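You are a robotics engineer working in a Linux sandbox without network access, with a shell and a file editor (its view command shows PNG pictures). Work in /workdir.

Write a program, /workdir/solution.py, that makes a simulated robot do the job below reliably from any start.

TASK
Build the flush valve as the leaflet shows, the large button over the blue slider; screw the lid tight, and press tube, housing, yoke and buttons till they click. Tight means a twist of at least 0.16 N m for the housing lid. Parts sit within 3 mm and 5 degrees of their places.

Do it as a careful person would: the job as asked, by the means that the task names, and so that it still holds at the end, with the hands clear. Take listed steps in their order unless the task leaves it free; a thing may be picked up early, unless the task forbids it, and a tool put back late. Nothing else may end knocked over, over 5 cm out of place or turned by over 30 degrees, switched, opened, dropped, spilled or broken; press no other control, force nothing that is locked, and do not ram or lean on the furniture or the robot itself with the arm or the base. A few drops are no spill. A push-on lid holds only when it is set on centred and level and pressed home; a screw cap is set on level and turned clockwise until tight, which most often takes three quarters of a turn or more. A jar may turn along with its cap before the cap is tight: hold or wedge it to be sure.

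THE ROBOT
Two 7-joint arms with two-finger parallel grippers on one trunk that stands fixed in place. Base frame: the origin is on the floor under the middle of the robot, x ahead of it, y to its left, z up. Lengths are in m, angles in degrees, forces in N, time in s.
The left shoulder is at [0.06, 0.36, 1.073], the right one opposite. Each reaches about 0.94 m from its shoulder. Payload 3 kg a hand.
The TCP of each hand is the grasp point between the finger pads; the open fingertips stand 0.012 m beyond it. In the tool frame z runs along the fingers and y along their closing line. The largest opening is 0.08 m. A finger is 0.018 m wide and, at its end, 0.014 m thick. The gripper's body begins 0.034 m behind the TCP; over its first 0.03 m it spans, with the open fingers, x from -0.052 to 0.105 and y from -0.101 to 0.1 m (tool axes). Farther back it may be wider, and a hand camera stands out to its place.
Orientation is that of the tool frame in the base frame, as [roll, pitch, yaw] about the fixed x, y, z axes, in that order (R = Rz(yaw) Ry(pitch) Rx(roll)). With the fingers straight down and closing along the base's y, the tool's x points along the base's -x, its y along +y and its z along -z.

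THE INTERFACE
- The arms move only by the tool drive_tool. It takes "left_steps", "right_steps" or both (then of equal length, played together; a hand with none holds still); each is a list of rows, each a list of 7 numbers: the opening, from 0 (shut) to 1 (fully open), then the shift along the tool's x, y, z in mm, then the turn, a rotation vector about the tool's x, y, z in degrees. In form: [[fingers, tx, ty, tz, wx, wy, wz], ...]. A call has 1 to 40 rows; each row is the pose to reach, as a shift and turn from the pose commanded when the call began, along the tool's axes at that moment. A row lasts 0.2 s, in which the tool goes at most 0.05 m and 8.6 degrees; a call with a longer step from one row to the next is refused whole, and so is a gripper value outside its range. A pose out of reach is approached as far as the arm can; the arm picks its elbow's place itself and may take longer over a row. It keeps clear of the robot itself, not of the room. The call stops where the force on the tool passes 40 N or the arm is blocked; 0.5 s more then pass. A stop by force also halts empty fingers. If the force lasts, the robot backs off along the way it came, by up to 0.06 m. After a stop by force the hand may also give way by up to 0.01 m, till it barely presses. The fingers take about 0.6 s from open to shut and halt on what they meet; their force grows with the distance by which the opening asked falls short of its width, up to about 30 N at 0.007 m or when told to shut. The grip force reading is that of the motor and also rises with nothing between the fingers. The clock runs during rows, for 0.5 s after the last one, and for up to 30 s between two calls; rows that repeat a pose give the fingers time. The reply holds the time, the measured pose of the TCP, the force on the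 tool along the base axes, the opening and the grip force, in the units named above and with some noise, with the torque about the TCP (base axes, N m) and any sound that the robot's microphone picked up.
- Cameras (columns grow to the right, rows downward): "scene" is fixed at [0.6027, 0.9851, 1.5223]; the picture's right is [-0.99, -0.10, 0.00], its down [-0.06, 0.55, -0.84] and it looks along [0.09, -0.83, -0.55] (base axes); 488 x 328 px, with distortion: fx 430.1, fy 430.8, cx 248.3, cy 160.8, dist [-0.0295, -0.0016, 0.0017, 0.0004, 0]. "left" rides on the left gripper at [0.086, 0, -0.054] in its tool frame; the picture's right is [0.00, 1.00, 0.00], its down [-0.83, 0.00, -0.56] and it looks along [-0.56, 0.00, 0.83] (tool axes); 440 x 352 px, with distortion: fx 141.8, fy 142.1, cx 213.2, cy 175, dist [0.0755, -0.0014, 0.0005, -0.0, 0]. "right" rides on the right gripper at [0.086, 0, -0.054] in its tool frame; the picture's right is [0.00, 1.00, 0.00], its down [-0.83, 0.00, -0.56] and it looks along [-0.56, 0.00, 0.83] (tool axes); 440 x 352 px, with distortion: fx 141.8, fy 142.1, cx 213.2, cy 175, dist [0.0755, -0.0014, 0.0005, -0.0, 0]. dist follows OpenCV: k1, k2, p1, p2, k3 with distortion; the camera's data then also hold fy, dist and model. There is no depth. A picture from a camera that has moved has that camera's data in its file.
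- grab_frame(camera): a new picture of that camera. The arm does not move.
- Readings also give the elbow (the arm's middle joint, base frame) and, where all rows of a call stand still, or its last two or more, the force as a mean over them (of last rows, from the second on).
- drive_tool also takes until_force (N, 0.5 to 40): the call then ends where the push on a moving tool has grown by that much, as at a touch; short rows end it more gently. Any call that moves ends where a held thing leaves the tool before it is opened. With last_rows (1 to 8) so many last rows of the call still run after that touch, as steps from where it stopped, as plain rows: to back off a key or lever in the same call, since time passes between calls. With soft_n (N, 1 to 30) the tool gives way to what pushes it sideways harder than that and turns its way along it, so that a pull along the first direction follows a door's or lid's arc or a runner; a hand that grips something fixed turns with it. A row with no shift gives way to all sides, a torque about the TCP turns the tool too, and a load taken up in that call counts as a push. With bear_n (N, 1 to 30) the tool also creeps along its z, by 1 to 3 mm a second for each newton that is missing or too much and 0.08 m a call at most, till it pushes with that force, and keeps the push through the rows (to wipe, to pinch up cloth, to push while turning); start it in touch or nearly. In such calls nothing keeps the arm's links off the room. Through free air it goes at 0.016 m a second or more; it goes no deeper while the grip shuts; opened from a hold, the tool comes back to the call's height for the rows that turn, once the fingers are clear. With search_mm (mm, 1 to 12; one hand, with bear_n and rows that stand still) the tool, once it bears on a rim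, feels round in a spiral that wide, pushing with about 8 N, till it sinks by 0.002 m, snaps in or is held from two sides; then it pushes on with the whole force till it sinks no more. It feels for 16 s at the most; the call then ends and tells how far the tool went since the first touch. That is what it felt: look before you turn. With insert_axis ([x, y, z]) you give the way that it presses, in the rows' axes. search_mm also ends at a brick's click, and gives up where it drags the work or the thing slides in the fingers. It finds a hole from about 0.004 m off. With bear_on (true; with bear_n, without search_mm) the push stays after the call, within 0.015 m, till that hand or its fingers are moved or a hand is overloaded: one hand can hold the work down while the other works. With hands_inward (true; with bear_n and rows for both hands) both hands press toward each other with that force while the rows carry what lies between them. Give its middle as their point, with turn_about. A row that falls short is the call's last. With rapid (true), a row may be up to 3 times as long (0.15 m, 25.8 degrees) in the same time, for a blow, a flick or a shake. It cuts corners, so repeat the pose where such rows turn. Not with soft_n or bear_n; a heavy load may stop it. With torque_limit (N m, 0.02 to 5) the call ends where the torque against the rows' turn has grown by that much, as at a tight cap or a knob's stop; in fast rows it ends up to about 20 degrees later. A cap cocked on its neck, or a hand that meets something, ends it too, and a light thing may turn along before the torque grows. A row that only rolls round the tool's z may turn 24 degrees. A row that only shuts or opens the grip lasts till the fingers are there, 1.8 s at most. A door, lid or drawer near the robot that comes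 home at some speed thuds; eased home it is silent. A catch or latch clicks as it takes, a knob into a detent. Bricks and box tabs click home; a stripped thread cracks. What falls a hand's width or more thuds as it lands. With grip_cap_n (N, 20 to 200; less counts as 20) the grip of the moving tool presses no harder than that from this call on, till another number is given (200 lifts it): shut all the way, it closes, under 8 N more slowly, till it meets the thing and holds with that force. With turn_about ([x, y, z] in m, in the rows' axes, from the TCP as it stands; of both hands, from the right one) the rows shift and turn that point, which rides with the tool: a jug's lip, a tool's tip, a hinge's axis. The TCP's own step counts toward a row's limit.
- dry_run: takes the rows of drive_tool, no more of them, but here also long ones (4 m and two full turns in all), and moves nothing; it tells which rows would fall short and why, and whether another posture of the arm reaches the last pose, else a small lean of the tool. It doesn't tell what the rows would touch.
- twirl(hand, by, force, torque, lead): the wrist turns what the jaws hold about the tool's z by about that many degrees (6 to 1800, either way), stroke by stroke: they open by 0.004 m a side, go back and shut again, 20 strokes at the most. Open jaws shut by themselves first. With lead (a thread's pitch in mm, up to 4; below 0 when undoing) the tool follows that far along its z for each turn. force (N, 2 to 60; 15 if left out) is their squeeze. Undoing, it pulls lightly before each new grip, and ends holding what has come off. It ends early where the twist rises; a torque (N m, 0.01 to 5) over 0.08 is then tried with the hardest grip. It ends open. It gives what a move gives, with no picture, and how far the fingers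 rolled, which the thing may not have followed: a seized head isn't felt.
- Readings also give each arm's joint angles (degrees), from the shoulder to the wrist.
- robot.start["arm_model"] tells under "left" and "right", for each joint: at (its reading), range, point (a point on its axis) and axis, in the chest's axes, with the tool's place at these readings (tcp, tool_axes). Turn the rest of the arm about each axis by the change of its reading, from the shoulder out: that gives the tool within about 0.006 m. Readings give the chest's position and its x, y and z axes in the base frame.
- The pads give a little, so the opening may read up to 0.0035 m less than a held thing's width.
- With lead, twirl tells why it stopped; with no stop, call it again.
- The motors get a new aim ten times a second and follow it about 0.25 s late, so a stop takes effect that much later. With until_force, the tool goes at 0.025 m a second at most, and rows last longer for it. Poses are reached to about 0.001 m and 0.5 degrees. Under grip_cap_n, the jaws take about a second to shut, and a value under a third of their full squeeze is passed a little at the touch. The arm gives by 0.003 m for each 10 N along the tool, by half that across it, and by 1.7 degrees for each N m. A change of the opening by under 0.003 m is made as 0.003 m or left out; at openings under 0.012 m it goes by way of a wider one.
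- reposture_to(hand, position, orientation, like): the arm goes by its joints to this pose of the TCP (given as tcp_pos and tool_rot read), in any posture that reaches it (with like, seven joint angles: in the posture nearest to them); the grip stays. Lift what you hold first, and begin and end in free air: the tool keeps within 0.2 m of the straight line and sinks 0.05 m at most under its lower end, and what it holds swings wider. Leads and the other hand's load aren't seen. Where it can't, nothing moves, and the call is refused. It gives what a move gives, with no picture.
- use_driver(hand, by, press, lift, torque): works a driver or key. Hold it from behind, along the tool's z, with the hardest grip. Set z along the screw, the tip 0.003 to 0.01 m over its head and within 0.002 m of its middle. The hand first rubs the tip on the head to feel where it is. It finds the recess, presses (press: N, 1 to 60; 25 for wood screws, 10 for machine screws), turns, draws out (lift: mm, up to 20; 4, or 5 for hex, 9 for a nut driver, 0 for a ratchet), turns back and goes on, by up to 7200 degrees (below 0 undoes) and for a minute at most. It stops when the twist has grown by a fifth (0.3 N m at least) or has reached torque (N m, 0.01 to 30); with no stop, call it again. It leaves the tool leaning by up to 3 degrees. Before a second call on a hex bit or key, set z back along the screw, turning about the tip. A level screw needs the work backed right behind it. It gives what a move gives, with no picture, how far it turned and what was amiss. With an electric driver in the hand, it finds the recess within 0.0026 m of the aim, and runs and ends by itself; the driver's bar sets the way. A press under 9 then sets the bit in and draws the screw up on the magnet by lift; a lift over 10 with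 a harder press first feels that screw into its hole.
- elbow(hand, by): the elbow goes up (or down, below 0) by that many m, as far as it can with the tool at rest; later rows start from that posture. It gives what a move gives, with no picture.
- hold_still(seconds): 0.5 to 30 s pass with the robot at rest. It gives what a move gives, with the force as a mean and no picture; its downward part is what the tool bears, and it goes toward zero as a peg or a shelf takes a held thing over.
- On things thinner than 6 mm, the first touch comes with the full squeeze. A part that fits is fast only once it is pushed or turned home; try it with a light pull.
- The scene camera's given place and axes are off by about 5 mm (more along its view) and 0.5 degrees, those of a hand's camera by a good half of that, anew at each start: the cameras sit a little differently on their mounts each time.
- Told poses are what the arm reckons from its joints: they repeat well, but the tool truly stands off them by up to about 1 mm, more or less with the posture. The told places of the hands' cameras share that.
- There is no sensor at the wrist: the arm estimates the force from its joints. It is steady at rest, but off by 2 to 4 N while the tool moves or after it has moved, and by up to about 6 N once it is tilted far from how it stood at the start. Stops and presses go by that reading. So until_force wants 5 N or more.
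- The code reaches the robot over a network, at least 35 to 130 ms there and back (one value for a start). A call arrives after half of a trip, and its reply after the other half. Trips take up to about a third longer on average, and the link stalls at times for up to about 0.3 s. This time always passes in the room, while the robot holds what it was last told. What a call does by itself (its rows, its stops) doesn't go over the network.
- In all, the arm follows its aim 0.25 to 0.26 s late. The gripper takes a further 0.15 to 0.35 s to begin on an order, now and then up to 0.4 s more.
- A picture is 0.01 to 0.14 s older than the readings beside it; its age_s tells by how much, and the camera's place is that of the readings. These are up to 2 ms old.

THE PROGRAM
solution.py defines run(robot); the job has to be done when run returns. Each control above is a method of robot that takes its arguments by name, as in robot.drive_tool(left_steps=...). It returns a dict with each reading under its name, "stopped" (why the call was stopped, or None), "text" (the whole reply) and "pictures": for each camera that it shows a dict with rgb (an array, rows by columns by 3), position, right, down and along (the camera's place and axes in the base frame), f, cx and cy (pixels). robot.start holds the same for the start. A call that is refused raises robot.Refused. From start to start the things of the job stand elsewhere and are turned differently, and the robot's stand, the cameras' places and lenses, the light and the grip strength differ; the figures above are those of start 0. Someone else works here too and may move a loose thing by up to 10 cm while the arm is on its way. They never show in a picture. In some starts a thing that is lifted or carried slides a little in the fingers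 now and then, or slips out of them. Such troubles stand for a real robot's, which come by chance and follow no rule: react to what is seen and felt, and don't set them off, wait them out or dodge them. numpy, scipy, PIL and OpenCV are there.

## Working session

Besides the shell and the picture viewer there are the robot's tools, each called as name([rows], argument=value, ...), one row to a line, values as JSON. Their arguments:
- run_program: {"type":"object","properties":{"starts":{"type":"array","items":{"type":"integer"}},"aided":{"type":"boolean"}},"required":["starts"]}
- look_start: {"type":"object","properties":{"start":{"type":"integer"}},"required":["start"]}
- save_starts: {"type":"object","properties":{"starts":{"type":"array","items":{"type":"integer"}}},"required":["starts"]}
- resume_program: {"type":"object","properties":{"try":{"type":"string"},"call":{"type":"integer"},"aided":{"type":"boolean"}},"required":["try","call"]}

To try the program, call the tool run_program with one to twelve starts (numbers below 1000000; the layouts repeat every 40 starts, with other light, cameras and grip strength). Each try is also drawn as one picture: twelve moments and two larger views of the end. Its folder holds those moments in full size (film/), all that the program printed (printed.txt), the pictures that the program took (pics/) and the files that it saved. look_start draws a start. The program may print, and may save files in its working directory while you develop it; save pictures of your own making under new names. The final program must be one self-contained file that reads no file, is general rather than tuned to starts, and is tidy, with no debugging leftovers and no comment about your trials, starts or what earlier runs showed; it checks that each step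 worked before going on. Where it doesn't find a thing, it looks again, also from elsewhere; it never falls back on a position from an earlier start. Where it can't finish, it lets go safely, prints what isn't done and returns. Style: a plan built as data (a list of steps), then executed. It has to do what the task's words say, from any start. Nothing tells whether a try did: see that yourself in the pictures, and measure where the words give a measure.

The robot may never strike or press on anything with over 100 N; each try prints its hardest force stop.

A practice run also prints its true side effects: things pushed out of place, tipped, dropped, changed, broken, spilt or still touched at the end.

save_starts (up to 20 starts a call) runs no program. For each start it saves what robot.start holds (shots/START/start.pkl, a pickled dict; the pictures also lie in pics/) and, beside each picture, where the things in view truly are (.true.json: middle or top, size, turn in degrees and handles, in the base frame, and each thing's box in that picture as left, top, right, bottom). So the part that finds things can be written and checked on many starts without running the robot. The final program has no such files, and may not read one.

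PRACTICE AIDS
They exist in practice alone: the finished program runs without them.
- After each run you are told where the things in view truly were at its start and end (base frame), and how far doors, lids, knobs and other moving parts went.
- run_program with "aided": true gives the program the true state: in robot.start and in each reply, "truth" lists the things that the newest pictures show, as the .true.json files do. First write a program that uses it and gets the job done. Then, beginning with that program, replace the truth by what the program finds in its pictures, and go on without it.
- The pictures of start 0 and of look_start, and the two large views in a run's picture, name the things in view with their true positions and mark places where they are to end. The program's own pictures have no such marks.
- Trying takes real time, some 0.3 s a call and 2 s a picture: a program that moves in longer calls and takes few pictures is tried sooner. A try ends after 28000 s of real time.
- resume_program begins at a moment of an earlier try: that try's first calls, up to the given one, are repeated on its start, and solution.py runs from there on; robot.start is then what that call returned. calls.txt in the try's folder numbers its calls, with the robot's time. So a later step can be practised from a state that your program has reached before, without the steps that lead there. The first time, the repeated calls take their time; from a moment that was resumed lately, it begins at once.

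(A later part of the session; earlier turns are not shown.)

```bash
cd /workdir; cat src/d_find.py src/e_fit.py
```

```text
# ---------------------------------------------------------------- finding things

class Survey:
    """Several pictures merged into maps of the table, one for each height and stuff."""
    CELL = 2 * MM

    def __init__(self, views, low=(0.46, -0.66), high=(1.12, 0.5)):
        self.views, self.layers = views, {}
        self.grid = np.stack(np.meshgrid(*(np.arange(a, b, self.CELL) for a, b in zip(low, high)), [0]), -1)[:, :, 0]

    def layer(self, stuff, level):
        """The share of the pictures that show this stuff at each place, level cells above the table."""
        if level not in self.layers:
            size, total = self.grid.shape[1::-1], 0
            points = cv2.resize(self.grid, (size[0] // 4, size[1] // 4)) + Z * (TABLE + level * self.CELL)
            for view in self.views:
                weight = np.maximum(unit(view.eye - points)[..., 2:], 0) ** 4
                pixels, weight = (cv2.resize(np.float32(each), size) for each in (view.project(points), weight))
                total = total + weight[..., None] * view.sample(view.shares, pixels)
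            self.layers[level] = np.uint8(255 * (total / (total[..., [STUFF["hand"]]] + 2.5)) ** 2)
        return self.layers[level][..., stuff] / np.float32(255)

    def match(self, body):
        """How well each place looks like the top of a body (given at the origin), with nothing of its kind around it."""
        reach = int(np.abs(body.points()[:, :2]).max() / self.CELL) + 6
        across = np.arange(-reach, reach + 1) * self.CELL
        origins = np.stack(np.meshgrid(across, across, [TABLE + 1]), -1).reshape(-1, 3)
        far, stuff, _, item = (values.reshape(len(across), -1) for values in
                               cast(body.scene(), origins, np.tile(-Z, (len(origins), 1))))
        level, solid = 2 * np.round((1 - far) / self.CELL / 2).astype(int), item >= 0
        main = np.bincount(stuff[solid]).argmax()
        gap, nearest = ndimage.distance_transform_edt(~ndimage.binary_fill_holes(solid), return_indices=True)

        def share(kind, mask, levels=level):
            return sum(cv2.filter2D(self.layer(kind, height), -1, np.float32(mask & (levels == height)))
                       for height in np.unique(levels[mask])) / mask.sum()

        score = share(main, solid & (stuff == main))
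        for kind in set(stuff[solid]) - {main}:
            score *= 0.7 + 0.3 * share(kind, solid & (stuff == kind))
        return score - share(main, (gap > 1) & (gap < 5), level[tuple(nearest)])

    def find(self, parts, poses, room):
        """The (score, body) pairs for parts that lie like one of poses, at places that the room leaves free; the best first."""
        scores = np.array([self.match(Body(parts, pose)) for pose in poses])
        best = np.where((room.height(self.grid) <= TABLE) & (self.grid[..., 0] > FRONT + 0.01), scores.max(0), -1)
        while best.max() > 0.1:
            cell = np.unravel_index(best.argmax(), best.shape)
            yield best[cell], Body(parts, frame(self.grid[cell]) @ poses[scores[(..., *cell)].argmax()])
            best[np.linalg.norm(self.grid - self.grid[cell], axis=-1) < 0.02] = -1


# ---------------------------------------------------------------- measuring by edges

MOUNT = (0.003, 0.003, 0.005, 0.008, 0.008, 0.008)


@dataclass
class Gauge:
    """A body to be measured. slack: how far it may shift (mm) along and turn (degrees) about the axes of pivot.

    Among several guesses, an unlikely one has to score higher by its handicap."""
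    body: Body
    slack: tuple = (10, 10, 0, 0, 0, 10)
    pivot: np.ndarray = None
    handicap: float = 0.0
    support: dict = field(default_factory=dict)
    score: float = 0.0

    def __post_init__(self):
        self.slack = np.multiply(self.slack, [MM] * 3 + [np.radians(1)] * 3)
        self.pivot = frame(self.body.pose[:3, 3]) if self.pivot is None else self.pivot


def visible_edges(view, solids, pose, scene):
    """Edge points of a part that the view shows, their normals in the picture and the colour step to expect."""
    away = np.linalg.norm(apply(pose, Z * solids[-1].z[1]) - view.eye)
    step = np.clip(2.5 * away / view.focus[0], 1.5 * MM, 4 * MM)
    outlines = [solid.outline(apply(inverse(pose), view.eye), step) for solid in solids]
    points = apply(pose, np.concatenate([each[0] for each in outlines]))
    along = np.concatenate([each[1] for each in outlines]) @ pose[:3, :3].T
    pixels = view.project(points)
    keep = view.inside(pixels, 4)
    offset = points[keep] - view.eye
    keep[keep] = cast(scene, view.eye, unit(offset))[0] > np.linalg.norm(offset, axis=1) - 0.3 * MM
    if not keep.any():
        return None
    points, pixels = points[keep], pixels[keep]
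    tangent = view.project(points + along[keep] * step) - pixels
    normal = unit(tangent)[:, ::-1] * (1, -1)
    _, stuff, face, _ = (values.reshape(2, -1) for values in
                         cast(scene, view.eye, view.rays(pixels + normal * [[[0.7]], [[-0.7]]])))
    # The shading of a part that lies on its side is not known, so there the tint has to tell.
    tipped = abs(pose[2, 2]) < 0.7
    colour = opponent([COLOURS[name] for name in STUFFS])[stuff] * ((0.15, 1, 1) if tipped else FACE_SHADES[face][..., None])
    change = colour[0] - colour[1]
    dotted = np.isin(stuff, (STUFF["blue"], STUFF["green"])).any(0)
    mirror = ((stuff == STUFF["chrome"]) & ((face > 0) | tipped)).any(0) & ~dotted
    vague = (stuff[0] == stuff[1]) & ((face[0] == 2) == (face[1] == 2)) | mirror
    change[vague | (np.linalg.norm(change, axis=1) < 0.15)] = 0
    weight = np.minimum(np.linalg.norm(tangent, axis=1) / 2, 1) * np.where(vague, 0.5, 1) * np.where(mirror, 0.5, 1)
    keep = (stuff != STUFF["hand"]).all(0)
    return tuple(each[keep] for each in (points, normal, unit(change), weight)) if keep.any() else None


def seek_edges(view, points, normal, change, reach):
    """How far off, in pixels along the normals, the picture shows these edges, and how clearly (0 to 1)."""
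    steps = np.arange(-reach - 1, reach + 1.01, 0.25)
    line = view.project(points)[:, None] + normal[:, None] * steps[:, None]
    side = (normal[:, ::-1] * (1, -1))[:, None]
    profile = sum(view.sample(view.colours, line + k * side, cv2.INTER_CUBIC) for k in (-0.8, 0, 0.8)) / 3
    slope, steps = profile[:, 4:] - profile[:, :-4], steps[2:-2]
    strength = np.where(change.any(1)[:, None], np.einsum("nsc,nc->ns", slope, change), np.linalg.norm(slope, axis=2))
    before, here, after = strength[:, :-2], strength[:, 1:-1], strength[:, 2:]
    peaks = np.where((here >= before) & (here > after), np.maximum(here, 0), 0)
    pick = np.arange(len(points)), (np.sqrt(peaks) * np.exp(-(steps[1:-1] / reach) ** 2)).argmax(1)
    bend = np.minimum(before[pick] - 2 * here[pick] + after[pick], -1e-9)
    offset = steps[1:-1][pick[1]] + 0.25 * np.clip((before[pick] - after[pick]) / bend / 2, -1, 1)
    return offset, np.clip((peaks[pick] - 0.02) / 0.1, 0, 1)


def near_sight(view, pose, scene):
    """The items of a scene that may stand before or right behind a part at pose."""
    way = unit(pose[:3, 3] - view.eye)
    return [item for item in scene if np.linalg.norm(np.cross(item[1][:3, 3] - view.eye, way)) < 0.13]


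def edge_equations(views, gauges, others, cameras, reach):
    """Rows of: how an edge point moves with each unknown, how far off it is, and its weight. Sets the supports."""
    scene = [item for gauge in gauges for item in gauge.body.scene()] + list(others)
    rows = [np.zeros((0, 6 * (len(gauges) + len(cameras)) + 2))]
    for index, gauge in enumerate(gauges):
        counts = np.zeros((len(gauge.body.parts), 2)) + (0, 3)
        for count, (solids, pose) in zip(counts, gauge.body.scene()):
            for view in views:
                edges = visible_edges(view, solids, pose, [*near_sight(view, pose, scene), *view.load, view.hand])
                if edges is None:
                    continue
                points, normal, change, weight = edges
                offset, clear = seek_edges(view, points, normal, change, reach)
                count += weight @ ((np.abs(offset) < 0.9) & (clear > 0.2)), weight.sum()
                flow = (view.project(points + np.eye(3)[:, None] * 1e-5) - view.project(points)) * 1e5
                pull = np.einsum("knc,nc->nk", flow, normal)
                slopes = np.zeros((len(points), len(gauges) + len(cameras), 2, 3))
                slopes[:, index] = np.stack([pull, np.cross(points - gauge.pivot[:3, 3], pull)], 1) @ gauge.pivot[:3, :3]
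                if cameras:
                    slopes[:, len(gauges) + cameras.index(view.camera)] = \
                        -np.stack([pull, np.cross(points - view.eye, pull)], 1) @ view.pose[:3, :3]
                rows.append(np.column_stack([slopes.reshape(len(points), -1), offset, weight * clear]))
        gauge.support = dict(zip(gauge.body.parts, counts[:, 0] / counts[:, 1]))
        gauge.score = counts[:, 0].sum() / counts[:, 1].sum()
    return np.concatenate(rows)


def fit(views, gauges, others=(), calibrate=False, reaches=(5, 4, 3, 2, 2, 1.5, 1.5)):
    """Move the bodies, and if asked the cameras on their mounts, till the edges lie where the views show them.

    Each gauge is left with the share of the visible edges that were found: support by parts, score in all."""
    cameras = list(dict.fromkeys(view.camera for view in views)) if calibrate else []
    slack = np.ravel([gauge.slack for gauge in gauges] + [MOUNT] * len(cameras))
    prior = block_diag(np.eye(6 * len(gauges)), *(camera.certainty for camera in cameras))
    moved = np.zeros(len(slack))
    for reach in reaches:
        rows = edge_equations(views, gauges, others, cameras, reach)
        slopes, offset, weight, step = rows[:, :-2] * slack, rows[:, -2], rows[:, -1], np.zeros(len(slack))
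        for scale in (reach / 2, reach / 3, reach / 4, reach / 4):
            weighted = slopes.T * weight / (1 + ((offset - slopes @ step) / scale) ** 2)
            doubt = np.linalg.inv(weighted @ slopes + prior)
            step = doubt @ (weighted @ offset - prior @ moved)
        moved += step
        changes = [frame(slide) @ spin(np.degrees(twist)) for slide, twist in (step * slack).reshape(-1, 2, 3)]
        for gauge, change in zip(gauges, changes):
            gauge.body.pose = gauge.pivot @ change @ inverse(gauge.pivot) @ gauge.body.pose
            gauge.pivot = gauge.pivot @ frame(change[:3, 3])
        for camera, change in zip(cameras, changes[len(gauges):]):
            camera.mount = camera.mount @ change
    for index, camera in enumerate(cameras, len(gauges)):
        camera.certainty = 0.7 * np.linalg.inv(doubt[6 * index:6 * index + 6, 6 * index:6 * index + 6])
```

```bash
cd /workdir; cat src/f_arm.py
```

```text
# ---------------------------------------------------------------- room to move

class Room:
    """Height maps of some bodies, grown by several margins."""
    CELL, CORNER, SIZE = 2 * MM, np.array([0.2, -0.8]), np.array([550, 750])
    MARGINS = np.array([0, 4, 8, 14]) * MM

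    def __init__(self, bodies):
        heights = np.zeros(self.SIZE[::-1], np.float32)
        outlines = [apply(pose, solid.points) for body in bodies for solids, pose in body.scene() for solid in solids]
        for points in sorted(outlines, key=lambda each: each[:, 2].max()):
            cv2.fillConvexPoly(heights, cv2.convexHull(self.cells(points)), float(points[:, 2].max()))
        sides = 2 * np.round(self.MARGINS / self.CELL).astype(int) + 1
        self.grown = [cv2.dilate(heights, cv2.getStructuringElement(cv2.MORPH_ELLIPSE, (side, side))) + margin
                      for side, margin in zip(sides, self.MARGINS)]

    def cells(self, points):
        return np.clip(np.round((points[..., :2] - self.CORNER) / self.CELL), 0, self.SIZE - 1).astype(np.int32)

    def height(self, points):
        cells = self.cells(points)
        return self.grown[0][cells[..., 1], cells[..., 0]]

    def clearance(self, points, z):
        """How far, on the level, the points are from anything that reaches above z."""
        columns, rows = self.cells(points).T
        return ndimage.distance_transform_edt(self.grown[0] <= z)[rows, columns] * self.CELL

    def tightness(self, points):
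        """How many of the margins the points reach into: 0 in free air, 4 in touch with a body or the table."""
        if points[:, 2].min() < TABLE + MM:
            return len(self.MARGINS)
        columns, rows = self.cells(points).T
        return sum(bool((heights[rows, columns] > points[:, 2]).any()) for heights in self.grown)


def block(xs, ys, zs):
    """Points on the faces of a box that is given in mm."""
    lines = [np.linspace(*ends, int((ends[1] - ends[0]) / step) + 2) for ends, step in zip((xs, ys, zs), (5, 5, 9))]
    grid = np.stack(np.meshgrid(*lines, indexing="ij"), -1)
    return np.concatenate([face.reshape(-1, 3) for face in (grid[[0, -1]], grid[:, [0, -1]], grid[:, :, -1])]) * MM


GRIPPER = np.concatenate([block((-26, 26), (-104, 104), (-60, -34)), block((-32, 32), (-104, 104), (-126, -60)),
                          block((-53, -27), (-17, 17), (-85, -45)), block((72, 111), (-16, 16), (-88, -49)),
                          block((30, 100), (-16, 16), (-110, -75)), block((-46, 46), (-46, 90), (-157, -110))])
FINGER = np.concatenate([block((-9, 9), (0, 15), (0, 12)), block((-10, 10), (0, 20), (-14, 0)),
                         block((-11, 11), (0, 27), (-34, -14))])
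WRIST = np.concatenate([block((-30, 140), (-45, 45), (-160, -157)), Solid("hand", -265, -157, 104).points[::4],
                        Solid("hand", -265, -157, 140, at=(88, 0)).points[::4]])


# ---------------------------------------------------------------- the arms

class Mishap(Exception):
    """Something went otherwise than planned."""


class Lost(Mishap):
    """A part is not where it was thought to be."""

    def __init__(self, part, why="is not where it was"):
        super().__init__(f"the {part} {why}")
        self.part = part


class Hand:
    """One arm with its gripper and camera. load is the body that it holds, with its pose in the tool frame."""
    WIDEST, SWING = 0.08, 148

    def __init__(self, robot, side):
        self.robot, self.side = robot, side
        self.sign = 1 if side == "left" else -1
        self.shoulder = np.add(robot.start["chest position"], robot.start["arm_model"][side]["point"][0])
        self.opening, self.load, self.clicks = self.WIDEST, None, 0
        self.read(robot.start)
        self.camera = Camera(robot.start["pictures"][side], self.pose)

    def read(self, reply):
        axes = Rotation.from_euler("xyz", reply[f"{self.side}_tool_rot"], degrees=True).as_matrix()
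        self.pose, self.width = frame(reply[f"{self.side}_tcp_pos"], axes), reply[f"{self.side}_grip_width"]
        self.joints, self.stopped = reply[f"{self.side}_joint angles"], reply["stopped"]
        self.clicks += sum(line.count("snap") for line in reply["text"].splitlines() if line.startswith("heard"))

    def order(self, control, **arguments):
        try:
            self.read(getattr(self.robot, control)(**arguments))
        except self.robot.Refused as refusal:
            raise Mishap(f"the {self.side} arm refused a move: {refusal}") from None
        if self.load and self.empty:
            raise Lost(*self.load.parts, "has slipped out of the fingers")

    @property
    def empty(self):
        return self.width < 3 * MM or "left the tool" in (self.stopped or "")

    def carried(self):
        return Body(self.load.parts, self.pose @ self.load.pose)

    def look(self):
        picture = self.robot.grab_frame(camera=self.side)["pictures"][self.side]
        return View(picture, self.camera, self.pose, self.width, self.carried().scene() if self.load else ())

    def outward(self, pose):
        """The level direction from the shoulder to the wrist."""
        return unit((apply(pose, -0.207 * Z) - self.shoulder) * (1, 1, 0))

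    def wrist(self, pose):
        """The tool's frame, turned so that its x points to the side on which the forearm joins."""
        return pose @ spin(Z, bearing((0.58 * Z - self.outward(pose)) @ pose[:3, :3]))

    def swing(self, pose):
        """How far the last joint is from the middle of its range, anticlockwise as seen from above."""
        return wrap(yaw_of(inverse(pose) @ self.wrist(pose)) + 45 * self.sign)

    def spare_reach(self, pose):
        return 0.712 - np.linalg.norm(apply(self.wrist(pose), np.array([0.088, 0, -0.207])) - self.shoulder)

    def reaches(self, pose):
        return self.spare_reach(pose) > 0 and abs(self.swing(pose)) <= self.SWING and self.outward(pose) @ pose[:3, 2] < 0.72

    def within_reach(self, pose):
        """The pose, drawn toward the shoulder as far as it takes."""
        while self.spare_reach(pose) < -2 * MM:
            pose = frame(-2 * MM * self.outward(pose)) @ pose
        return pose

    def bulk(self, pose, opening):
        """Points on the gripper and the wrist, were the tool at pose."""
        finger = FINGER + Y * opening / 2
        return np.vstack([apply(pose, np.vstack([GRIPPER, finger, finger * (1, -1, 1)])), apply(self.wrist(pose), WRIST)])

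    def sag(self):
        """How far the load can slide down in the fingers without leaving them."""
        return min(top_of(self.carried()) - self.pose[2, 3] + 0.012, 0.03) if self.load else 0.0

    def sweeps(self, pose):
        """Points on the hand as it is now and on its load, were the tool at pose."""
        load = apply(pose, self.load.points()[::2]) - Z * self.sag() if self.load else np.zeros((0, 3))
        return np.vstack([self.bulk(pose, max(self.width, self.opening)), load])

    def route(self, start, goal, pace=0.035):
        """Poses a row apart from start to goal, turning the way that the last joint allows."""
        headings = [bearing(self.outward(pose)) - 45 * self.sign + self.swing(pose) for pose in (start, goal)]
        tilts = [frame(axes=(spin(Z, -heading) @ pose)[:3, :3]) for heading, pose in zip(headings, (start, goal))]
        turn, tip = headings[1] - headings[0], turn_of(inverse(tilts[0]) @ tilts[1])
        count = int(max(distance(start, goal) / pace, (abs(turn) + np.linalg.norm(tip)) / 7.5)) + 1
        return [self.within_reach(frame(start[:3, 3] + share * (goal - start)[:3, 3]) @ spin(Z, headings[0] + share * turn)
                                  @ tilts[0] @ spin(tip, share)) for share in np.arange(1, count) / count] + [goal]

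    def send(self, rows, **options):
        rows = [[float(value) for value in (self.opening / self.WIDEST, *row)] for row in rows]
        self.order("drive_tool", **{f"{self.side}_steps": rows}, **options)

    def drive(self, poses, **options):
        """Go through poses, in as many calls as it takes, unless a call is stopped or the arm falls behind."""
        while poses and distance(self.pose, poses[0]) < 0.049 and np.linalg.norm(turn_of(inverse(self.pose) @ poses[0])) < 8.5:
            steps = [inverse(self.pose) @ pose for pose in poses[:40]]
            rows = [np.concatenate([step[:3, 3] / MM, turn_of(step)]) for step in steps]
            rows = list(itertools.takewhile(lambda row: np.linalg.norm(row[3:]) < 130, rows))
            self.send(rows, **options)
            poses = [] if self.stopped else poses[len(rows):]

    def go(self, *goals, pace=0.035):
        """Go straight from one goal to the next, and come to rest at the last."""
        def away():
            return max(distance(self.pose, goals[-1]) / MM, np.linalg.norm(turn_of(inverse(self.pose) @ goals[-1])))

        for _ in range(3):
            legs = zip((self.pose, *goals), goals)
            self.drive([pose for start, goal in legs for pose in (*self.route(start, goal, pace), goal)] + [goals[-1]])
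            if away() < 3 or self.stopped:
                break
            goals = goals[-2:] if away() > 10 else goals[-1:]
        if away() > 6:
            raise Mishap(f"the {self.side} arm did not arrive ({self.stopped})")

    def aim(self, goal):
        """Go to a goal close by, and again if the tool ends beside it."""
        self.go(goal, pace=0.01)
        for _ in range(3):
            if np.linalg.norm((self.pose - goal)[:2, 3]) > 0.35 * MM:
                self.go(shift(-1.5 * MM, 4 * MM, 5 * MM) @ goal, goal, pace=0.01)

    def rise(self, by, pace=0.02):
        self.go(shift(z=by) @ self.pose, pace=pace)

    def lower(self, z, force, pace=2 * MM):
        """Go slowly down to a height, or till something bears the tool with that force."""
        goal, clicks = at_height(self.pose, z), self.clicks
        while self.pose[2, 3] > z + MM and self.clicks == clicks:
            before = self.pose[2, 3]
            self.drive(self.route(self.pose, goal, pace), until_force=force)
            if self.pose[2, 3] > before - 1.5 * MM:
                break

    def search(self, force, width):
        """Feel round for a hole below the held part."""
        self.send([np.zeros(6)] * 6, bear_n=force, search_mm=width, insert_axis=(-self.pose[2, :3]).tolist())

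    def roll(self, by, pace=22, **options):
        """Turn about the tool's axis; seen from above, a positive turn is clockwise."""
        count = int(abs(by) / pace) + 1
        self.send([[0, 0, 0, 0, 0, by * min(row / count, 1)] for row in range(1, count + 3)], **options)

    def raise_elbow(self):
        """An elbow that has sunk to one side takes from the range of the last joint."""
        if abs(self.joints[6] + 45 - self.sign * self.swing(self.pose)) > 15:
            self.order("elbow", hand=self.side, by=0.15)

    def grip(self, opening):
        self.opening = min(opening, self.WIDEST)
        self.send([np.zeros(6)])
```

```bash
cd /workdir; cat src/g_plan.py
```

```text
# ---------------------------------------------------------------- what is where, and how to move it

@dataclass(frozen=True)
class Handling:
    """How a part is taken. Heights are in mm, turns in degrees."""
    height: float           # of the TCP over the part's foot
    every: int = 90         # the jaws fit after each such turn about the part's axis
    alike: int = 180        # the part is the same after such a turn
    lies: tuple = ()        # how else it can lie on the table: tipped that far, after such a turn about its axis
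    rights: float = 0       # set down with this tilt, it settles upright
    soft: bool = False      # it is squeezed only a little


@dataclass(frozen=True)
class Fitting:
    """Where a part goes. Lengths are in mm."""
    part: str
    on: str                 # the part that it is placed by
    place: tuple            # x and z of its foot from the foot of that one
    mouth: float            # this far over its place it enters
    press: float = 0        # the force (N) that makes it click
    tips: float = 0         # the opening at which the fingertips fit on its top
    drop: float = 0         # this far over its place it is let go, to slide home on its guide

    @property
    def pose(self):
        return shift(self.place[0] * MM, 0, self.place[1] * MM)


@dataclass
class Move:
    """A way for a hand to bring a part to a target; hold is the part's pose in the tool frame."""
    cost: float
    hand: Hand
    hold: np.ndarray
    target: np.ndarray


ROUND = 15
SIDE, END, BACK = (90, 0), (90, 90), (180, 0)
HANDLING = {
    "seal": Handling(18.5, ROUND, ROUND, (BACK, (127, 0)), rights=60, soft=True),
    "tube": Handling(79, ROUND, ROUND, ((93, 0), BACK)),
    "float": Handling(30, ROUND, ROUND, (SIDE,), rights=20),
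    "housing": Handling(72, ROUND, 180, (SIDE, (90, -20), (90, 20), (52, 90), (119, 90), BACK)),
    "lid": Handling(15, ROUND, ROUND, (SIDE, BACK), rights=60),
    "post": Handling(70, 90, 90, (SIDE,)),
    "blue slider": Handling(24, 90, 180, (SIDE, END), rights=20),
    "green slider": Handling(24, 90, 180, (SIDE, END), rights=20),
    "yoke": Handling(17, 90, 360, ((63, 0), (63, 180), BACK), rights=60),
    "large button": Handling(22.5, 90, 180, (SIDE, END, BACK), rights=25),
    "small button": Handling(22.5, 90, 180, (SIDE, END, BACK), rights=25),
}
LEANS = (0, -8, 8, -16, 16, -24, 24, -30, 30, -45, 45)
TIGHTNESS_COSTS = (0, 0.5, 2, 8, np.inf)
DETOUR = 3
PLAY = 7 * MM
# Points in the plane midway between the fingers: those that the fingers sweep, and among them those on the pads.
WINDOW = np.stack(np.meshgrid(np.arange(-12, 13, 3), [0], np.arange(-30, 16, 3)), -1).reshape(-1, 3) * MM
PADS = (np.abs(WINDOW[:, 0]) < 7 * MM) & (np.abs(WINDOW[:, 2]) < 10 * MM)


def handling_of(name):
    return HANDLING[kind_of(name)]


def is_round(name):
    return kind_of(name) in HANDLING and handling_of(name).alike == ROUND


def is_upright(pose):
    return tilt_of(pose) < 20


def grounded(name, pose, x=0.0, y=0.0):
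    """The pose of a part that is turned like pose and touches the table, with its middle over x, y."""
    part = single(name, pose)
    middle = middle_of(part)
    return shift(x - middle[0], y - middle[1], TABLE - foot_of(part)) @ pose


def resting_poses(name):
    return [grounded(name, spin(X, tip) @ spin(Z, turn)) for tip, turn in ((0, 0), *handling_of(name).lies)]


def widths_in(name, hold):
    """How wide a part in the hand is at each point of WINDOW."""
    scene = single(name, hold).scene()
    gaps = [cast(scene, WINDOW - 0.1 * way, np.tile(way, (len(WINDOW), 1)))[0] for way in (-Y, Y)]
    return np.maximum(2 * (0.1 - np.minimum(*gaps)), 0)


def width_in(name, hold):
    return widths_in(name, hold)[PADS].max()


def looseness(name, hold):
    """The less of a part lies on the pads the higher; infinite where the part meets the hand elsewhere first."""
    widths = widths_in(name, hold)
    width = widths[PADS].max()
    if not width or widths.max() > width + MM or foot_of(single(name, hold)) < -30 * MM:
        return np.inf
    return 25 / np.sum(widths[PADS] > width - 1.5 * MM)


def holds(name, pose):
    """The ways to take a part with level jaws, as (cost, hold), the cheapest first."""
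    handling, part, found = handling_of(name), single(name, pose), []
    middle = middle_of(part)
    middle[2] = max(middle[2], top_of(part) - 22 * MM)
    offsets = [0] if is_upright(pose) or handling.every == ROUND and pose[2, 2] < -0.9 else range(-42, 43, 6)
    for turn, offset, lean in itertools.product(range(0, 360, handling.every), offsets, LEANS):
        jaws = pose @ spin(Z, turn)
        if abs(jaws[2, 1]) < 0.13:
            place = apply(pose, Z * handling.height * MM) if is_upright(pose) else middle
            tool = frame(place + offset * MM * np.cross(jaws[:3, 1], Z)) @ pointing_down(heading_of(jaws), lean)
            hold = inverse(shift(z=max(0, TABLE + 2 * MM - apply(tool, FINGER)[:, 2].min())) @ tool) @ pose
            cost = (abs(lean) / 16) ** 1.5 + (0 if is_upright(pose) else abs(offset) / 30 + looseness(name, hold))
            clear = apply(pose @ inverse(hold), GRIPPER)[:, 2].min() > TABLE + 2 * MM
            if cost < np.inf and clear and 0 < width_in(name, hold) < Hand.WIDEST - PLAY:
                found.append((cost, hold))
    return sorted(found, key=lambda each: each[0])


def cheapest(moves):
    return min((move for move in moves if move and move.cost < np.inf), key=lambda move: move.cost, default=None)


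class Planner:
    """Weighs the ways in which a hand can move a part through a room. Targets are (extra cost, pose) pairs."""

    def __init__(self, hand, name, room):
        self.hand, self.name, self.room, self.known = hand, name, room, {}

    def crowding(self, tool, opening):
        key = tuple(np.round(np.append(tool, opening), 3))
            able = self.hand.reaches(tool)
            self.known[key] = TIGHTNESS_COSTS[self.room.tightness(self.hand.bulk(tool, opening))] if able else np.inf

    def taking(self, pose, hold):
        return self.crowding(pose @ inverse(hold), width_in(self.name, hold) + 2 * PLAY)

    def placing(self, tool, hold, targets, cost=0.0):
        """The cheapest move with the part in hand."""
        opening, moves = width_in(self.name, hold) + PLAY, []
        for extra, target in targets:
            goal = target @ inverse(hold)
            turn = abs(self.hand.swing(goal) - self.hand.swing(tool))
            moves.append(Move(cost + extra + self.crowding(goal, opening) / 8 + turn / 360, self.hand, hold, target))
        return cheapest(moves)

    def moving(self, pose, targets):
        """The cheapest move of the part from pose."""
        best = None
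        for cost, hold in holds(self.name, pose):
            limit = best.cost if best else np.inf
            if cost < limit and cost + self.taking(pose, hold) < limit:
                best = cheapest([best, self.placing(pose @ inverse(hold), hold, targets, cost + self.taking(pose, hold))])
        return best

    def tippings(self, pose):
        """Ways to tip a fallen part upright, or first onto its side, as (cost, hold, pose before, pose after).

        The poses lie over the origin, for a hand with heading 0."""
        name, rights, ahead = self.name, handling_of(self.name).rights, shift(0.6, self.hand.shoulder[1]) @ spin(Z, 90)
        for cost, hold in holds(name, pose):
            before = grounded(name, spin(Z, -heading_of(pose @ inverse(hold))) @ pose)
            for tilt in {0, -rights / 2, rights / 2, -rights, rights, -90, 90}:
                lean = wrap(180 + np.degrees(np.arctan2(hold[0, 2], hold[2, 2])) - tilt)
                if -91 < lean < 50 and abs(tilt) < tilt_of(pose) - 30:
                    after = grounded(name, pointing_down(0, lean) @ hold)
                    lowest = self.hand.bulk(ahead @ after @ inverse(hold), 0)[:, 2].min()
                    after = shift(z=max(TABLE + 3 * MM - lowest, 0)) @ after
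                    rest = grounded(name, after if abs(tilt) == 90 else np.eye(4))
                    fall = (middle_of(single(name, after)) - middle_of(single(name, rest)))[2] / MM
                    extra = (abs(lean) / 32) ** 1.5 + fall / (0.5 + 0.1 * rights) + 20 * (abs(tilt) == 90)
                    yield cost + extra, hold, before, after

    def tipping(self, pose, spots):
        """The cheapest move that tips a fallen part at one of the spots, and where the part has to lie for it."""
        best, start = None, None
        distinct = {round(way[0], 2): way for way in self.tippings(pose)}
        for cost, hold, before, after in (distinct[key] for key in sorted(distinct)[:12]):
            opening = width_in(self.name, hold) + 2 * PLAY
            for extra, spot in spots:
                if best and cost + extra > best.cost:
                    break
                place = standing(*spot[:2], bearing(spot - self.hand.shoulder) + 90, 0)
                total = cost + extra + sum(self.crowding(place @ each @ inverse(hold), opening) for each in (before, after))
                if total < (best.cost if best else np.inf):
                    best, start = Move(total, self.hand, hold, place @ after), place @ before
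        return best, start


class Bench:
    """The bodies on the table."""

    def __init__(self):
        self.bodies = []

    def body_of(self, name):
        return next(body for body in self.bodies if name in body.parts)

    @property
    def valve(self):
        return self.body_of("seat")

    def pose_of(self, name):
        return self.body_of(name).place(name)

    def without(self, *names):
        return [Body({name: place for name, place in body.parts.items() if name not in names}, body.pose)
                for body in self.bodies]

    def detach(self, name):
        body = self.body_of(name)
        part = single(name, body.pose @ body.parts.pop(name))
        self.bodies = [each for each in self.bodies if each.parts]
        return part

    def attach(self, name, pose):
        self.detach(name)
        self.valve.parts[name] = inverse(self.valve.pose) @ pose

    def measure(self, views, gauges, **options):
        names = [name for gauge in gauges for name in gauge.body.parts]
        fit(views, gauges, [item for body in self.without("leaflet", *names) for item in body.scene()], **options)

    def best_fit(self, views, gauges, **options):
        """Measure one body from several guesses; the gauge that ends best."""
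        for gauge in gauges:
            self.measure(views, [gauge], **options)
        return max(gauges, key=lambda gauge: gauge.score - gauge.handicap, default=None)

    def targets(self, step):
        """Where a part may be let go on the valve."""
        alike, place = handling_of(step.part).alike, self.pose_of(step.on) @ step.pose @ shift(z=step.drop * MM)
        return [(float(turn == alike == 180), place @ spin(Z, turn)) for turn in range(0, 360, alike)]

    def place_for(self, step):
        """Of the places that a part may have on the valve, the one that is turned most like the part."""
        alike, place = handling_of(step.part).alike, self.pose_of(step.on) @ step.pose
        return place @ spin(Z, alike * round(yaw_of(inverse(place) @ self.pose_of(step.part)) / alike))

    def in_place(self, step):
        off = inverse(self.place_for(step)) @ self.pose_of(step.part)
        return np.linalg.norm(off[:3, 3]) < 2.7 * MM and tilt_of(off) < 4 and (is_round(step.part) or abs(yaw_of(off)) < 8)

    def spots(self, part, hands, also=()):
        """Places on the table with room all round for a part and in reach of the hands, as (cost, place), the best first."""
        room, middle = Room([*self.without(*part.parts), *also]), middle_of(part)
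        radius = np.linalg.norm((part.points() - middle)[:, :2], axis=1).max()
        grid = np.stack(np.meshgrid(np.arange(FRONT + 0.01 + radius, 1, 0.015), np.arange(-0.5, 0.5, 0.015), [TABLE]), -1)
        grid = grid.reshape(-1, 3)
        low, tall = room.clearance(grid, TABLE), room.clearance(grid, TABLE + 0.05)
        cost = (np.maximum(radius + 0.04 - low, 0) / 0.01 + np.maximum(0.12 - tall, 0) / 0.03
                + np.linalg.norm((grid - middle)[:, :2], axis=1) / 0.3 + 100 * (low < radius + 0.01))
        if not is_upright(part.pose):
            cost += np.maximum(FRONT + 0.1 - grid[:, 0], 0) / 0.015
        for hand in hands:
            cost += 100 * (np.linalg.norm((grid - hand.shoulder)[:, :2], axis=1) > 0.78)
        return [(cost[index], grid[index]) for index in np.argsort(cost)[:max(np.sum(cost < 100), 1)]]

    def free_targets(self, part, hands, also=()):
        """Targets for a part, lying as it does, on the best free spot."""
        (name,), (cost, spot) = part.parts, self.spots(part, hands, also)[0]
        rest = grounded(name, np.eye(4) if is_upright(part.pose) else part.pose)
        return [(DETOUR + cost, standing(*spot[:2], yaw, 0) @ rest) for yaw in range(0, 360, ROUND)]

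    def planner(self, hand, name):
        return Planner(hand, name, Room(self.without(name)))

    def move(self, hand, name, targets):
        return self.planner(hand, name).moving(self.pose_of(name), targets)
```

```bash
cd /workdir; sed -n 1,250p src/h_job.py
```

```text
# ---------------------------------------------------------------- the job

STAND = {"stand": np.eye(4), "tube": shift(-58 * MM, 0, 16 * MM),
         "post #1": shift(4 * MM, 0, 8 * MM), "post #2": shift(58 * MM, 0, 8 * MM)}
# What stands on the table, large things first, with the turns to try; 0 is square to the robot.
LAYOUT = [({"leaflet foot": np.eye(4)}, range(-35, 36, 5)), (STAND, range(-180, 180, 6))] + [
    ({name: np.eye(4)}, turns) for name, turns in (
        ("seat", range(-45, 45, 10)), ("housing", range(-90, 90, 10)), ("yoke", range(-90, 90, 8)),
        ("lid", [0]), ("float", [0]), ("seal", [0]),
        ("blue slider", range(-90, 90, 15)), ("green slider", range(-90, 90, 15)),
        ("large button", range(-90, 90, 15)), ("small button", range(-90, 90, 15)))]
LOOKOUTS = {"left": [(0.70, 0.15)], "right": [(0.70, -0.10), (0.72, -0.33)]}
FEELERS = [np.zeros(3)] + [apply(spin(Z, turn), 1.3 * MM * X) for turn in (0, 180, 60, 240, 120, 300)]
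SEEN = 0.35
PITCH = 3 * MM
PUSH = 23


def is_turnless(body):
    return all(map(is_round, body.parts)) and abs(body.pose[2, 2]) > 0.9


def on_table(body, turn=0, handicap=0.0):
    """A gauge for a body that rests on the table, from a guess that is turned by so much."""
    pivot = frame(body.pose[:3, 3] if is_upright(body.pose) else middle_of(body))
    if turn:
        body = Body(body.parts, pivot @ spin(Z, turn) @ inverse(pivot) @ body.pose)
    return Gauge(body, (10, 10, 0, 0, 0, 0 if is_turnless(body) else 10), pivot, handicap)


def divider_contrast(views, pose):
    """How much brighter the wall between the yoke's two pockets is than its surroundings, were the yoke at pose."""
    points = np.stack(np.meshgrid([2, 5.5, 9], np.arange(-11, 12), [24.8]), -1)[:, :, 0] * MM
    levels = [np.log(view.sample(view.rgb, view.project(apply(pose, points)), cv2.INTER_CUBIC).clip(0) + 10) for view in views]
    return np.mean(levels, (0, 1, 3)) @ (-1, 2, -1)


class Job:
    def __init__(self, robot):
        self.left, self.right, self.bench = Hand(robot, "left"), Hand(robot, "right"), Bench()
        self.hands, self.clicked, self.taken_from = (self.left, self.right), set(), {}

    # ---- getting about

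    def travel(self, hand, goal):
        """Rise, go across clear of everything, and come down to goal."""
        room, start = Room(self.bench.bodies), hand.pose
        for z in itertools.count(max(start[2, 3], goal[2, 3]), 0.01):
            up, over = at_height(start, z), at_height(goal, z)
            if z > 1.05 or not any(room.tightness(hand.sweeps(pose)) for pose in [up, *hand.route(up, over, 0.02)]):
                break
        hand.go(hand.within_reach(up), hand.within_reach(over), goal)

    def park(self, hand):
        goal = shift(0.63, 0.6 * hand.sign, 1.0) @ pointing_down(0)
        if distance(hand.pose, goal) > 0.01:
            self.travel(hand, goal)

    def use(self, hand):
        self.park(self.left if hand is self.right else self.right)
        hand.raise_elbow()
        return hand

    def circle(self, hand, x, y, lowest, count=3):
        """Pictures from all round, with the tool upright at this place or as near as it gets."""
        room = Room(self.bench.bodies)
        for z in itertools.count(lowest, 0.01):
            tool = hand.within_reach(shift(x, y, z) @ pointing_down(0))
            if z > 1.05 or not any(room.tightness(hand.sweeps(tool @ spin(Z, turn))) for turn in range(0, 360, 15)):
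                break
        turn = np.copysign(360 / count, hand.swing(hand.pose))
        self.travel(self.use(hand), tool @ spin(Z, hand.swing(tool) - turn * (count - 1) / 2))
        views = [hand.look()]
        for _ in range(count - 1):
            hand.roll(turn)
            views.append(hand.look())
        return views

    # ---- looking

    def sweep(self):
        views = [view for hand in self.hands for x, y in LOOKOUTS[hand.side] for view in self.circle(hand, x, y, 0.95, 4)]
        for view in views:
            view.camera.tables.append(view.table_colour())
        return views

    def refresh(self, name, views, turns=(0,), **options):
        """Measure anew where the body stands that this part belongs to, trying these turns from how it stood."""
        body = self.bench.body_of(name)
        guesses = [on_table(Body(body.parts, body.pose), turn) for turn in turns]
        if len(guesses) > 1:
            guesses = [self.bench.best_fit(views, guesses, reaches=(5, 3, 2, 1.5))]
        gauge = self.bench.best_fit(views, guesses, **options)
        if gauge.score < SEEN:
            raise Lost(name)
        body.pose = gauge.body.pose

    def inspect(self, turns=range(-40, 41, 10)):
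        """Measure the valve from close by and all round."""
        valve = self.bench.valve
        views = self.circle(self.right, *valve.pose[:2, 3], top_of(valve) + 0.03)
        self.refresh("seat", views, turns, calibrate=True)

    def face_yoke(self):
        """See at which end the yoke has its large pocket."""
        yoke = self.bench.body_of("yoke")
        views = self.circle(self.right, *yoke.pose[:2, 3], top_of(yoke) + 0.06, 4)
        self.refresh("yoke", views)
        yoke.pose = max(yoke.pose, yoke.pose @ spin(Z, 180), key=lambda pose: divider_contrast(views, pose))

    def guesses(self, body, maps):
        """Gauges for where the maps show a body, in each way that it can rest, and for where a part may have stuck."""
        name, room = next(iter(body.parts)), Room(self.bench.without(*body.parts))
        loose, bare = kind_of(name) in HANDLING, name == "seat" and "housing" not in body.parts
        for rest in resting_poses(name) if loose else [standing(0, 0, yaw_of(body.pose))]:
            turnless = bare or is_turnless(Body(body.parts, rest))
            turns = [0] if turnless else range(0, 360, 12) if loose else range(-42, 43, 6)
            peaks = itertools.islice(maps.find(body.parts, [spin(Z, turn) @ rest for turn in turns], room), 3)
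            turns = (0, -12, 12, 90, 168, 180, 192, 270) if loose and not turnless else [0]
            starts = [on_table(Body(found.parts, found.pose), turn) for _, found in peaks for turn in turns]
            best = self.bench.best_fit(maps.views, starts, reaches=(5, 3, 2, 1.5))
            if best:
                yield on_table(best.body, handicap=0 if is_upright(rest) else 0.05)
            if best and loose:
                yield Gauge(single(name, best.body.pose), (5, 5, 4, 8, 8, 8), frame(middle_of(best.body)), handicap=0.15)
        yield on_table(Body(body.parts, body.pose))
        poses = [self.taken_from[name]] if name in self.taken_from else []
        for step in FITTINGS:
            if step.part == name and step.on in self.bench.valve.parts:
                poses += [shift(z=height * MM) @ self.bench.place_for(step) for height in np.arange(0, step.mouth + 4, 4)]
        yield from (Gauge(single(name, pose), (2, 2, 2, 3, 3, 0 if is_round(name) else 3)) for pose in poses)

    def seek(self, body, height=None, reach=None):
        """Look for a body from a height over its place and this far round it, or else all over the table."""
        if height:
            place = middle_of(body)[:2]
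            far = place[1] > 0 and self.right.spare_reach(standing(*place) @ pointing_down(0)) < -0.05
            maps = Survey(self.circle(self.left if far else self.right, *place, height, 4), place - reach, place + reach)
        else:
            maps = Survey(self.sweep())
        gauge = self.bench.best_fit(maps.views, list(self.guesses(body, maps)))
        if gauge and gauge.score > SEEN + 0.1:
            body.pose = gauge.body.pose
            return True
        return False

    def relocate(self, name):
        """Find a part again: round its last place or all over the table, and then from close by."""
        if name != "seat":
            self.unload()
        body = self.bench.body_of(name)
        for scope in ((0.96, 0.2), ()):
            if self.seek(body, *scope):
                self.unload()
                if body is self.bench.valve:
                    return self.inspect()
                if self.seek(body, top_of(body) + 0.04, 0.09):
                    return None
        raise Lost(name, "was not found")

    def check_load(self, hand, view, slides=(0,)):
        """Measure how the part sits in the fingers, were it to have slid down by one of these distances."""
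        (name,), view.load = hand.load.parts, ()
        guesses = [Gauge(single(name, shift(z=-slide) @ hand.carried().pose), (0.7, 0.2, 1, 0.2, 1, 0), hand.pose,
                         handicap=0.05 * bool(slide)) for slide in slides]
        gauge = self.bench.best_fit([view], guesses, reaches=(3, 2, 1.5, 1.5))
        if gauge.score > SEEN and (gauge.handicap or not handling_of(name).soft):
            hand.load.pose = inverse(hand.pose) @ gauge.body.pose
        view.load = hand.carried().scene()

    # ---- handling

    def take(self, name, move):
        hand, planned, handling = self.use(move.hand), self.bench.pose_of(name), handling_of(name)
        width, tool = width_in(name, move.hold), planned @ inverse(move.hold)
        hand.opening = min(width + 2 * PLAY, hand.WIDEST)
        alone = len(self.bench.body_of(name).parts) == 1 and is_upright(planned)
        for clearance in (0.08, 0.025):
            self.travel(hand, hand.within_reach(at_height(tool, top_of(single(name, planned)) + clearance)))
            self.refresh(name, [hand.look()], (0, 90) if alone and handling.alike > 90 else [0])
            change = inverse(planned) @ self.bench.pose_of(name)
            if np.linalg.norm(change[:3, 3]) > 8 * MM or np.linalg.norm(turn_of(change)) > 12:
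                raise Mishap(f"the {name} has moved")
            tool = self.bench.pose_of(name) @ inverse(move.hold)
        hand.go(at_height(tool, hand.pose[2, 3]))
        hand.lower(tool[2, 3], 8, pace=4 * MM)
        if hand.pose[2, 3] > tool[2, 3] + 2.5 * MM:
            hand.rise(0.04)
            raise Lost(name, "could not be reached")
        hand.grip(width - 5 * MM if handling.soft else 0)
        if not handling.soft and abs(hand.width - width) > 3.5 * MM:
            hand.grip(width + 2 * PLAY)
            hand.rise(0.04)
            raise Lost(name, "was not gripped as meant")
        off = inverse(hand.pose) @ tool
        hand.load = self.bench.detach(name)
        self.taken_from[name] = hand.load.pose
        hand.load.pose = shift(off[0, 3], 0, off[2, 3]) @ spin(Y, turn_of(off)[1]) @ move.hold
        self.check_load(hand, hand.look())
        hand.rise(0.03, pace=0.01)

    def release(self, hand):
        part, (name,) = hand.carried(), hand.load.parts
        opening = max(width_in(name, hand.load.pose), hand.width) + PLAY
        hand.load = None
        self.bench.bodies.append(part)
        hand.grip(opening)
        hand.rise(max(top_of(part) + 0.025 - hand.pose[2, 3], 0.02), pace=0.01)
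        return part

    def settle(self, hand):
        """Let go of a part, and take it to rest on the table below."""
        part = self.release(hand)
        (name,), (x, y, _) = part.parts, middle_of(part)
        rights = tilt_of(part.pose) < handling_of(name).rights + 20
        part.pose = grounded(name, spin(Z, yaw_of(part.pose)) if rights else part.pose, x, y)

    def set_down(self, hand, target):
        goal = target @ inverse(hand.load.pose)
        self.travel(hand, shift(z=hand.sag() + 0.01) @ goal)
        hand.lower(max(goal[2, 3] - 2 * MM, goal[2, 3] + TABLE + MM - hand.bulk(goal, hand.width)[:, 2].min()), 6)
        self.settle(hand)

    def unload(self):
        """Put what the hands hold on a free spot."""
        for hand in self.hands:
            if hand.load and hand.empty:
                self.settle(hand)
            elif hand.load:
                (name,), targets = hand.load.parts, self.bench.free_targets(hand.carried(), (hand, self.right))
                move = self.bench.planner(self.use(hand), name).placing(hand.pose, hand.load.pose, targets)
                unturned = min(targets, key=lambda each: np.linalg.norm(turn_of(inverse(each[1]) @ hand.carried().pose)))
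                self.set_down(hand, move.target if move else unturned[1])

    def carry(self, name, move):
        self.take(name, move)
        self.set_down(move.hand, move.target)

    def way_aside(self, name, also=()):
        """The cheapest move of a part to a spot where the right hand takes it easily."""
        part = single(name, self.bench.pose_of(name))
        return cheapest(self.bench.move(hand, name, self.bench.free_targets(part, (hand, self.right), also))
                        for hand in (self.right, self.left))

    def clear_round(self, name):
        """Set aside a loose part that stands close to this one."""
        middle = middle_of(single(name, self.bench.pose_of(name)))
        gaps = {other: np.linalg.norm(middle_of(body) - middle) for body in self.bench.bodies for other in body.parts
```

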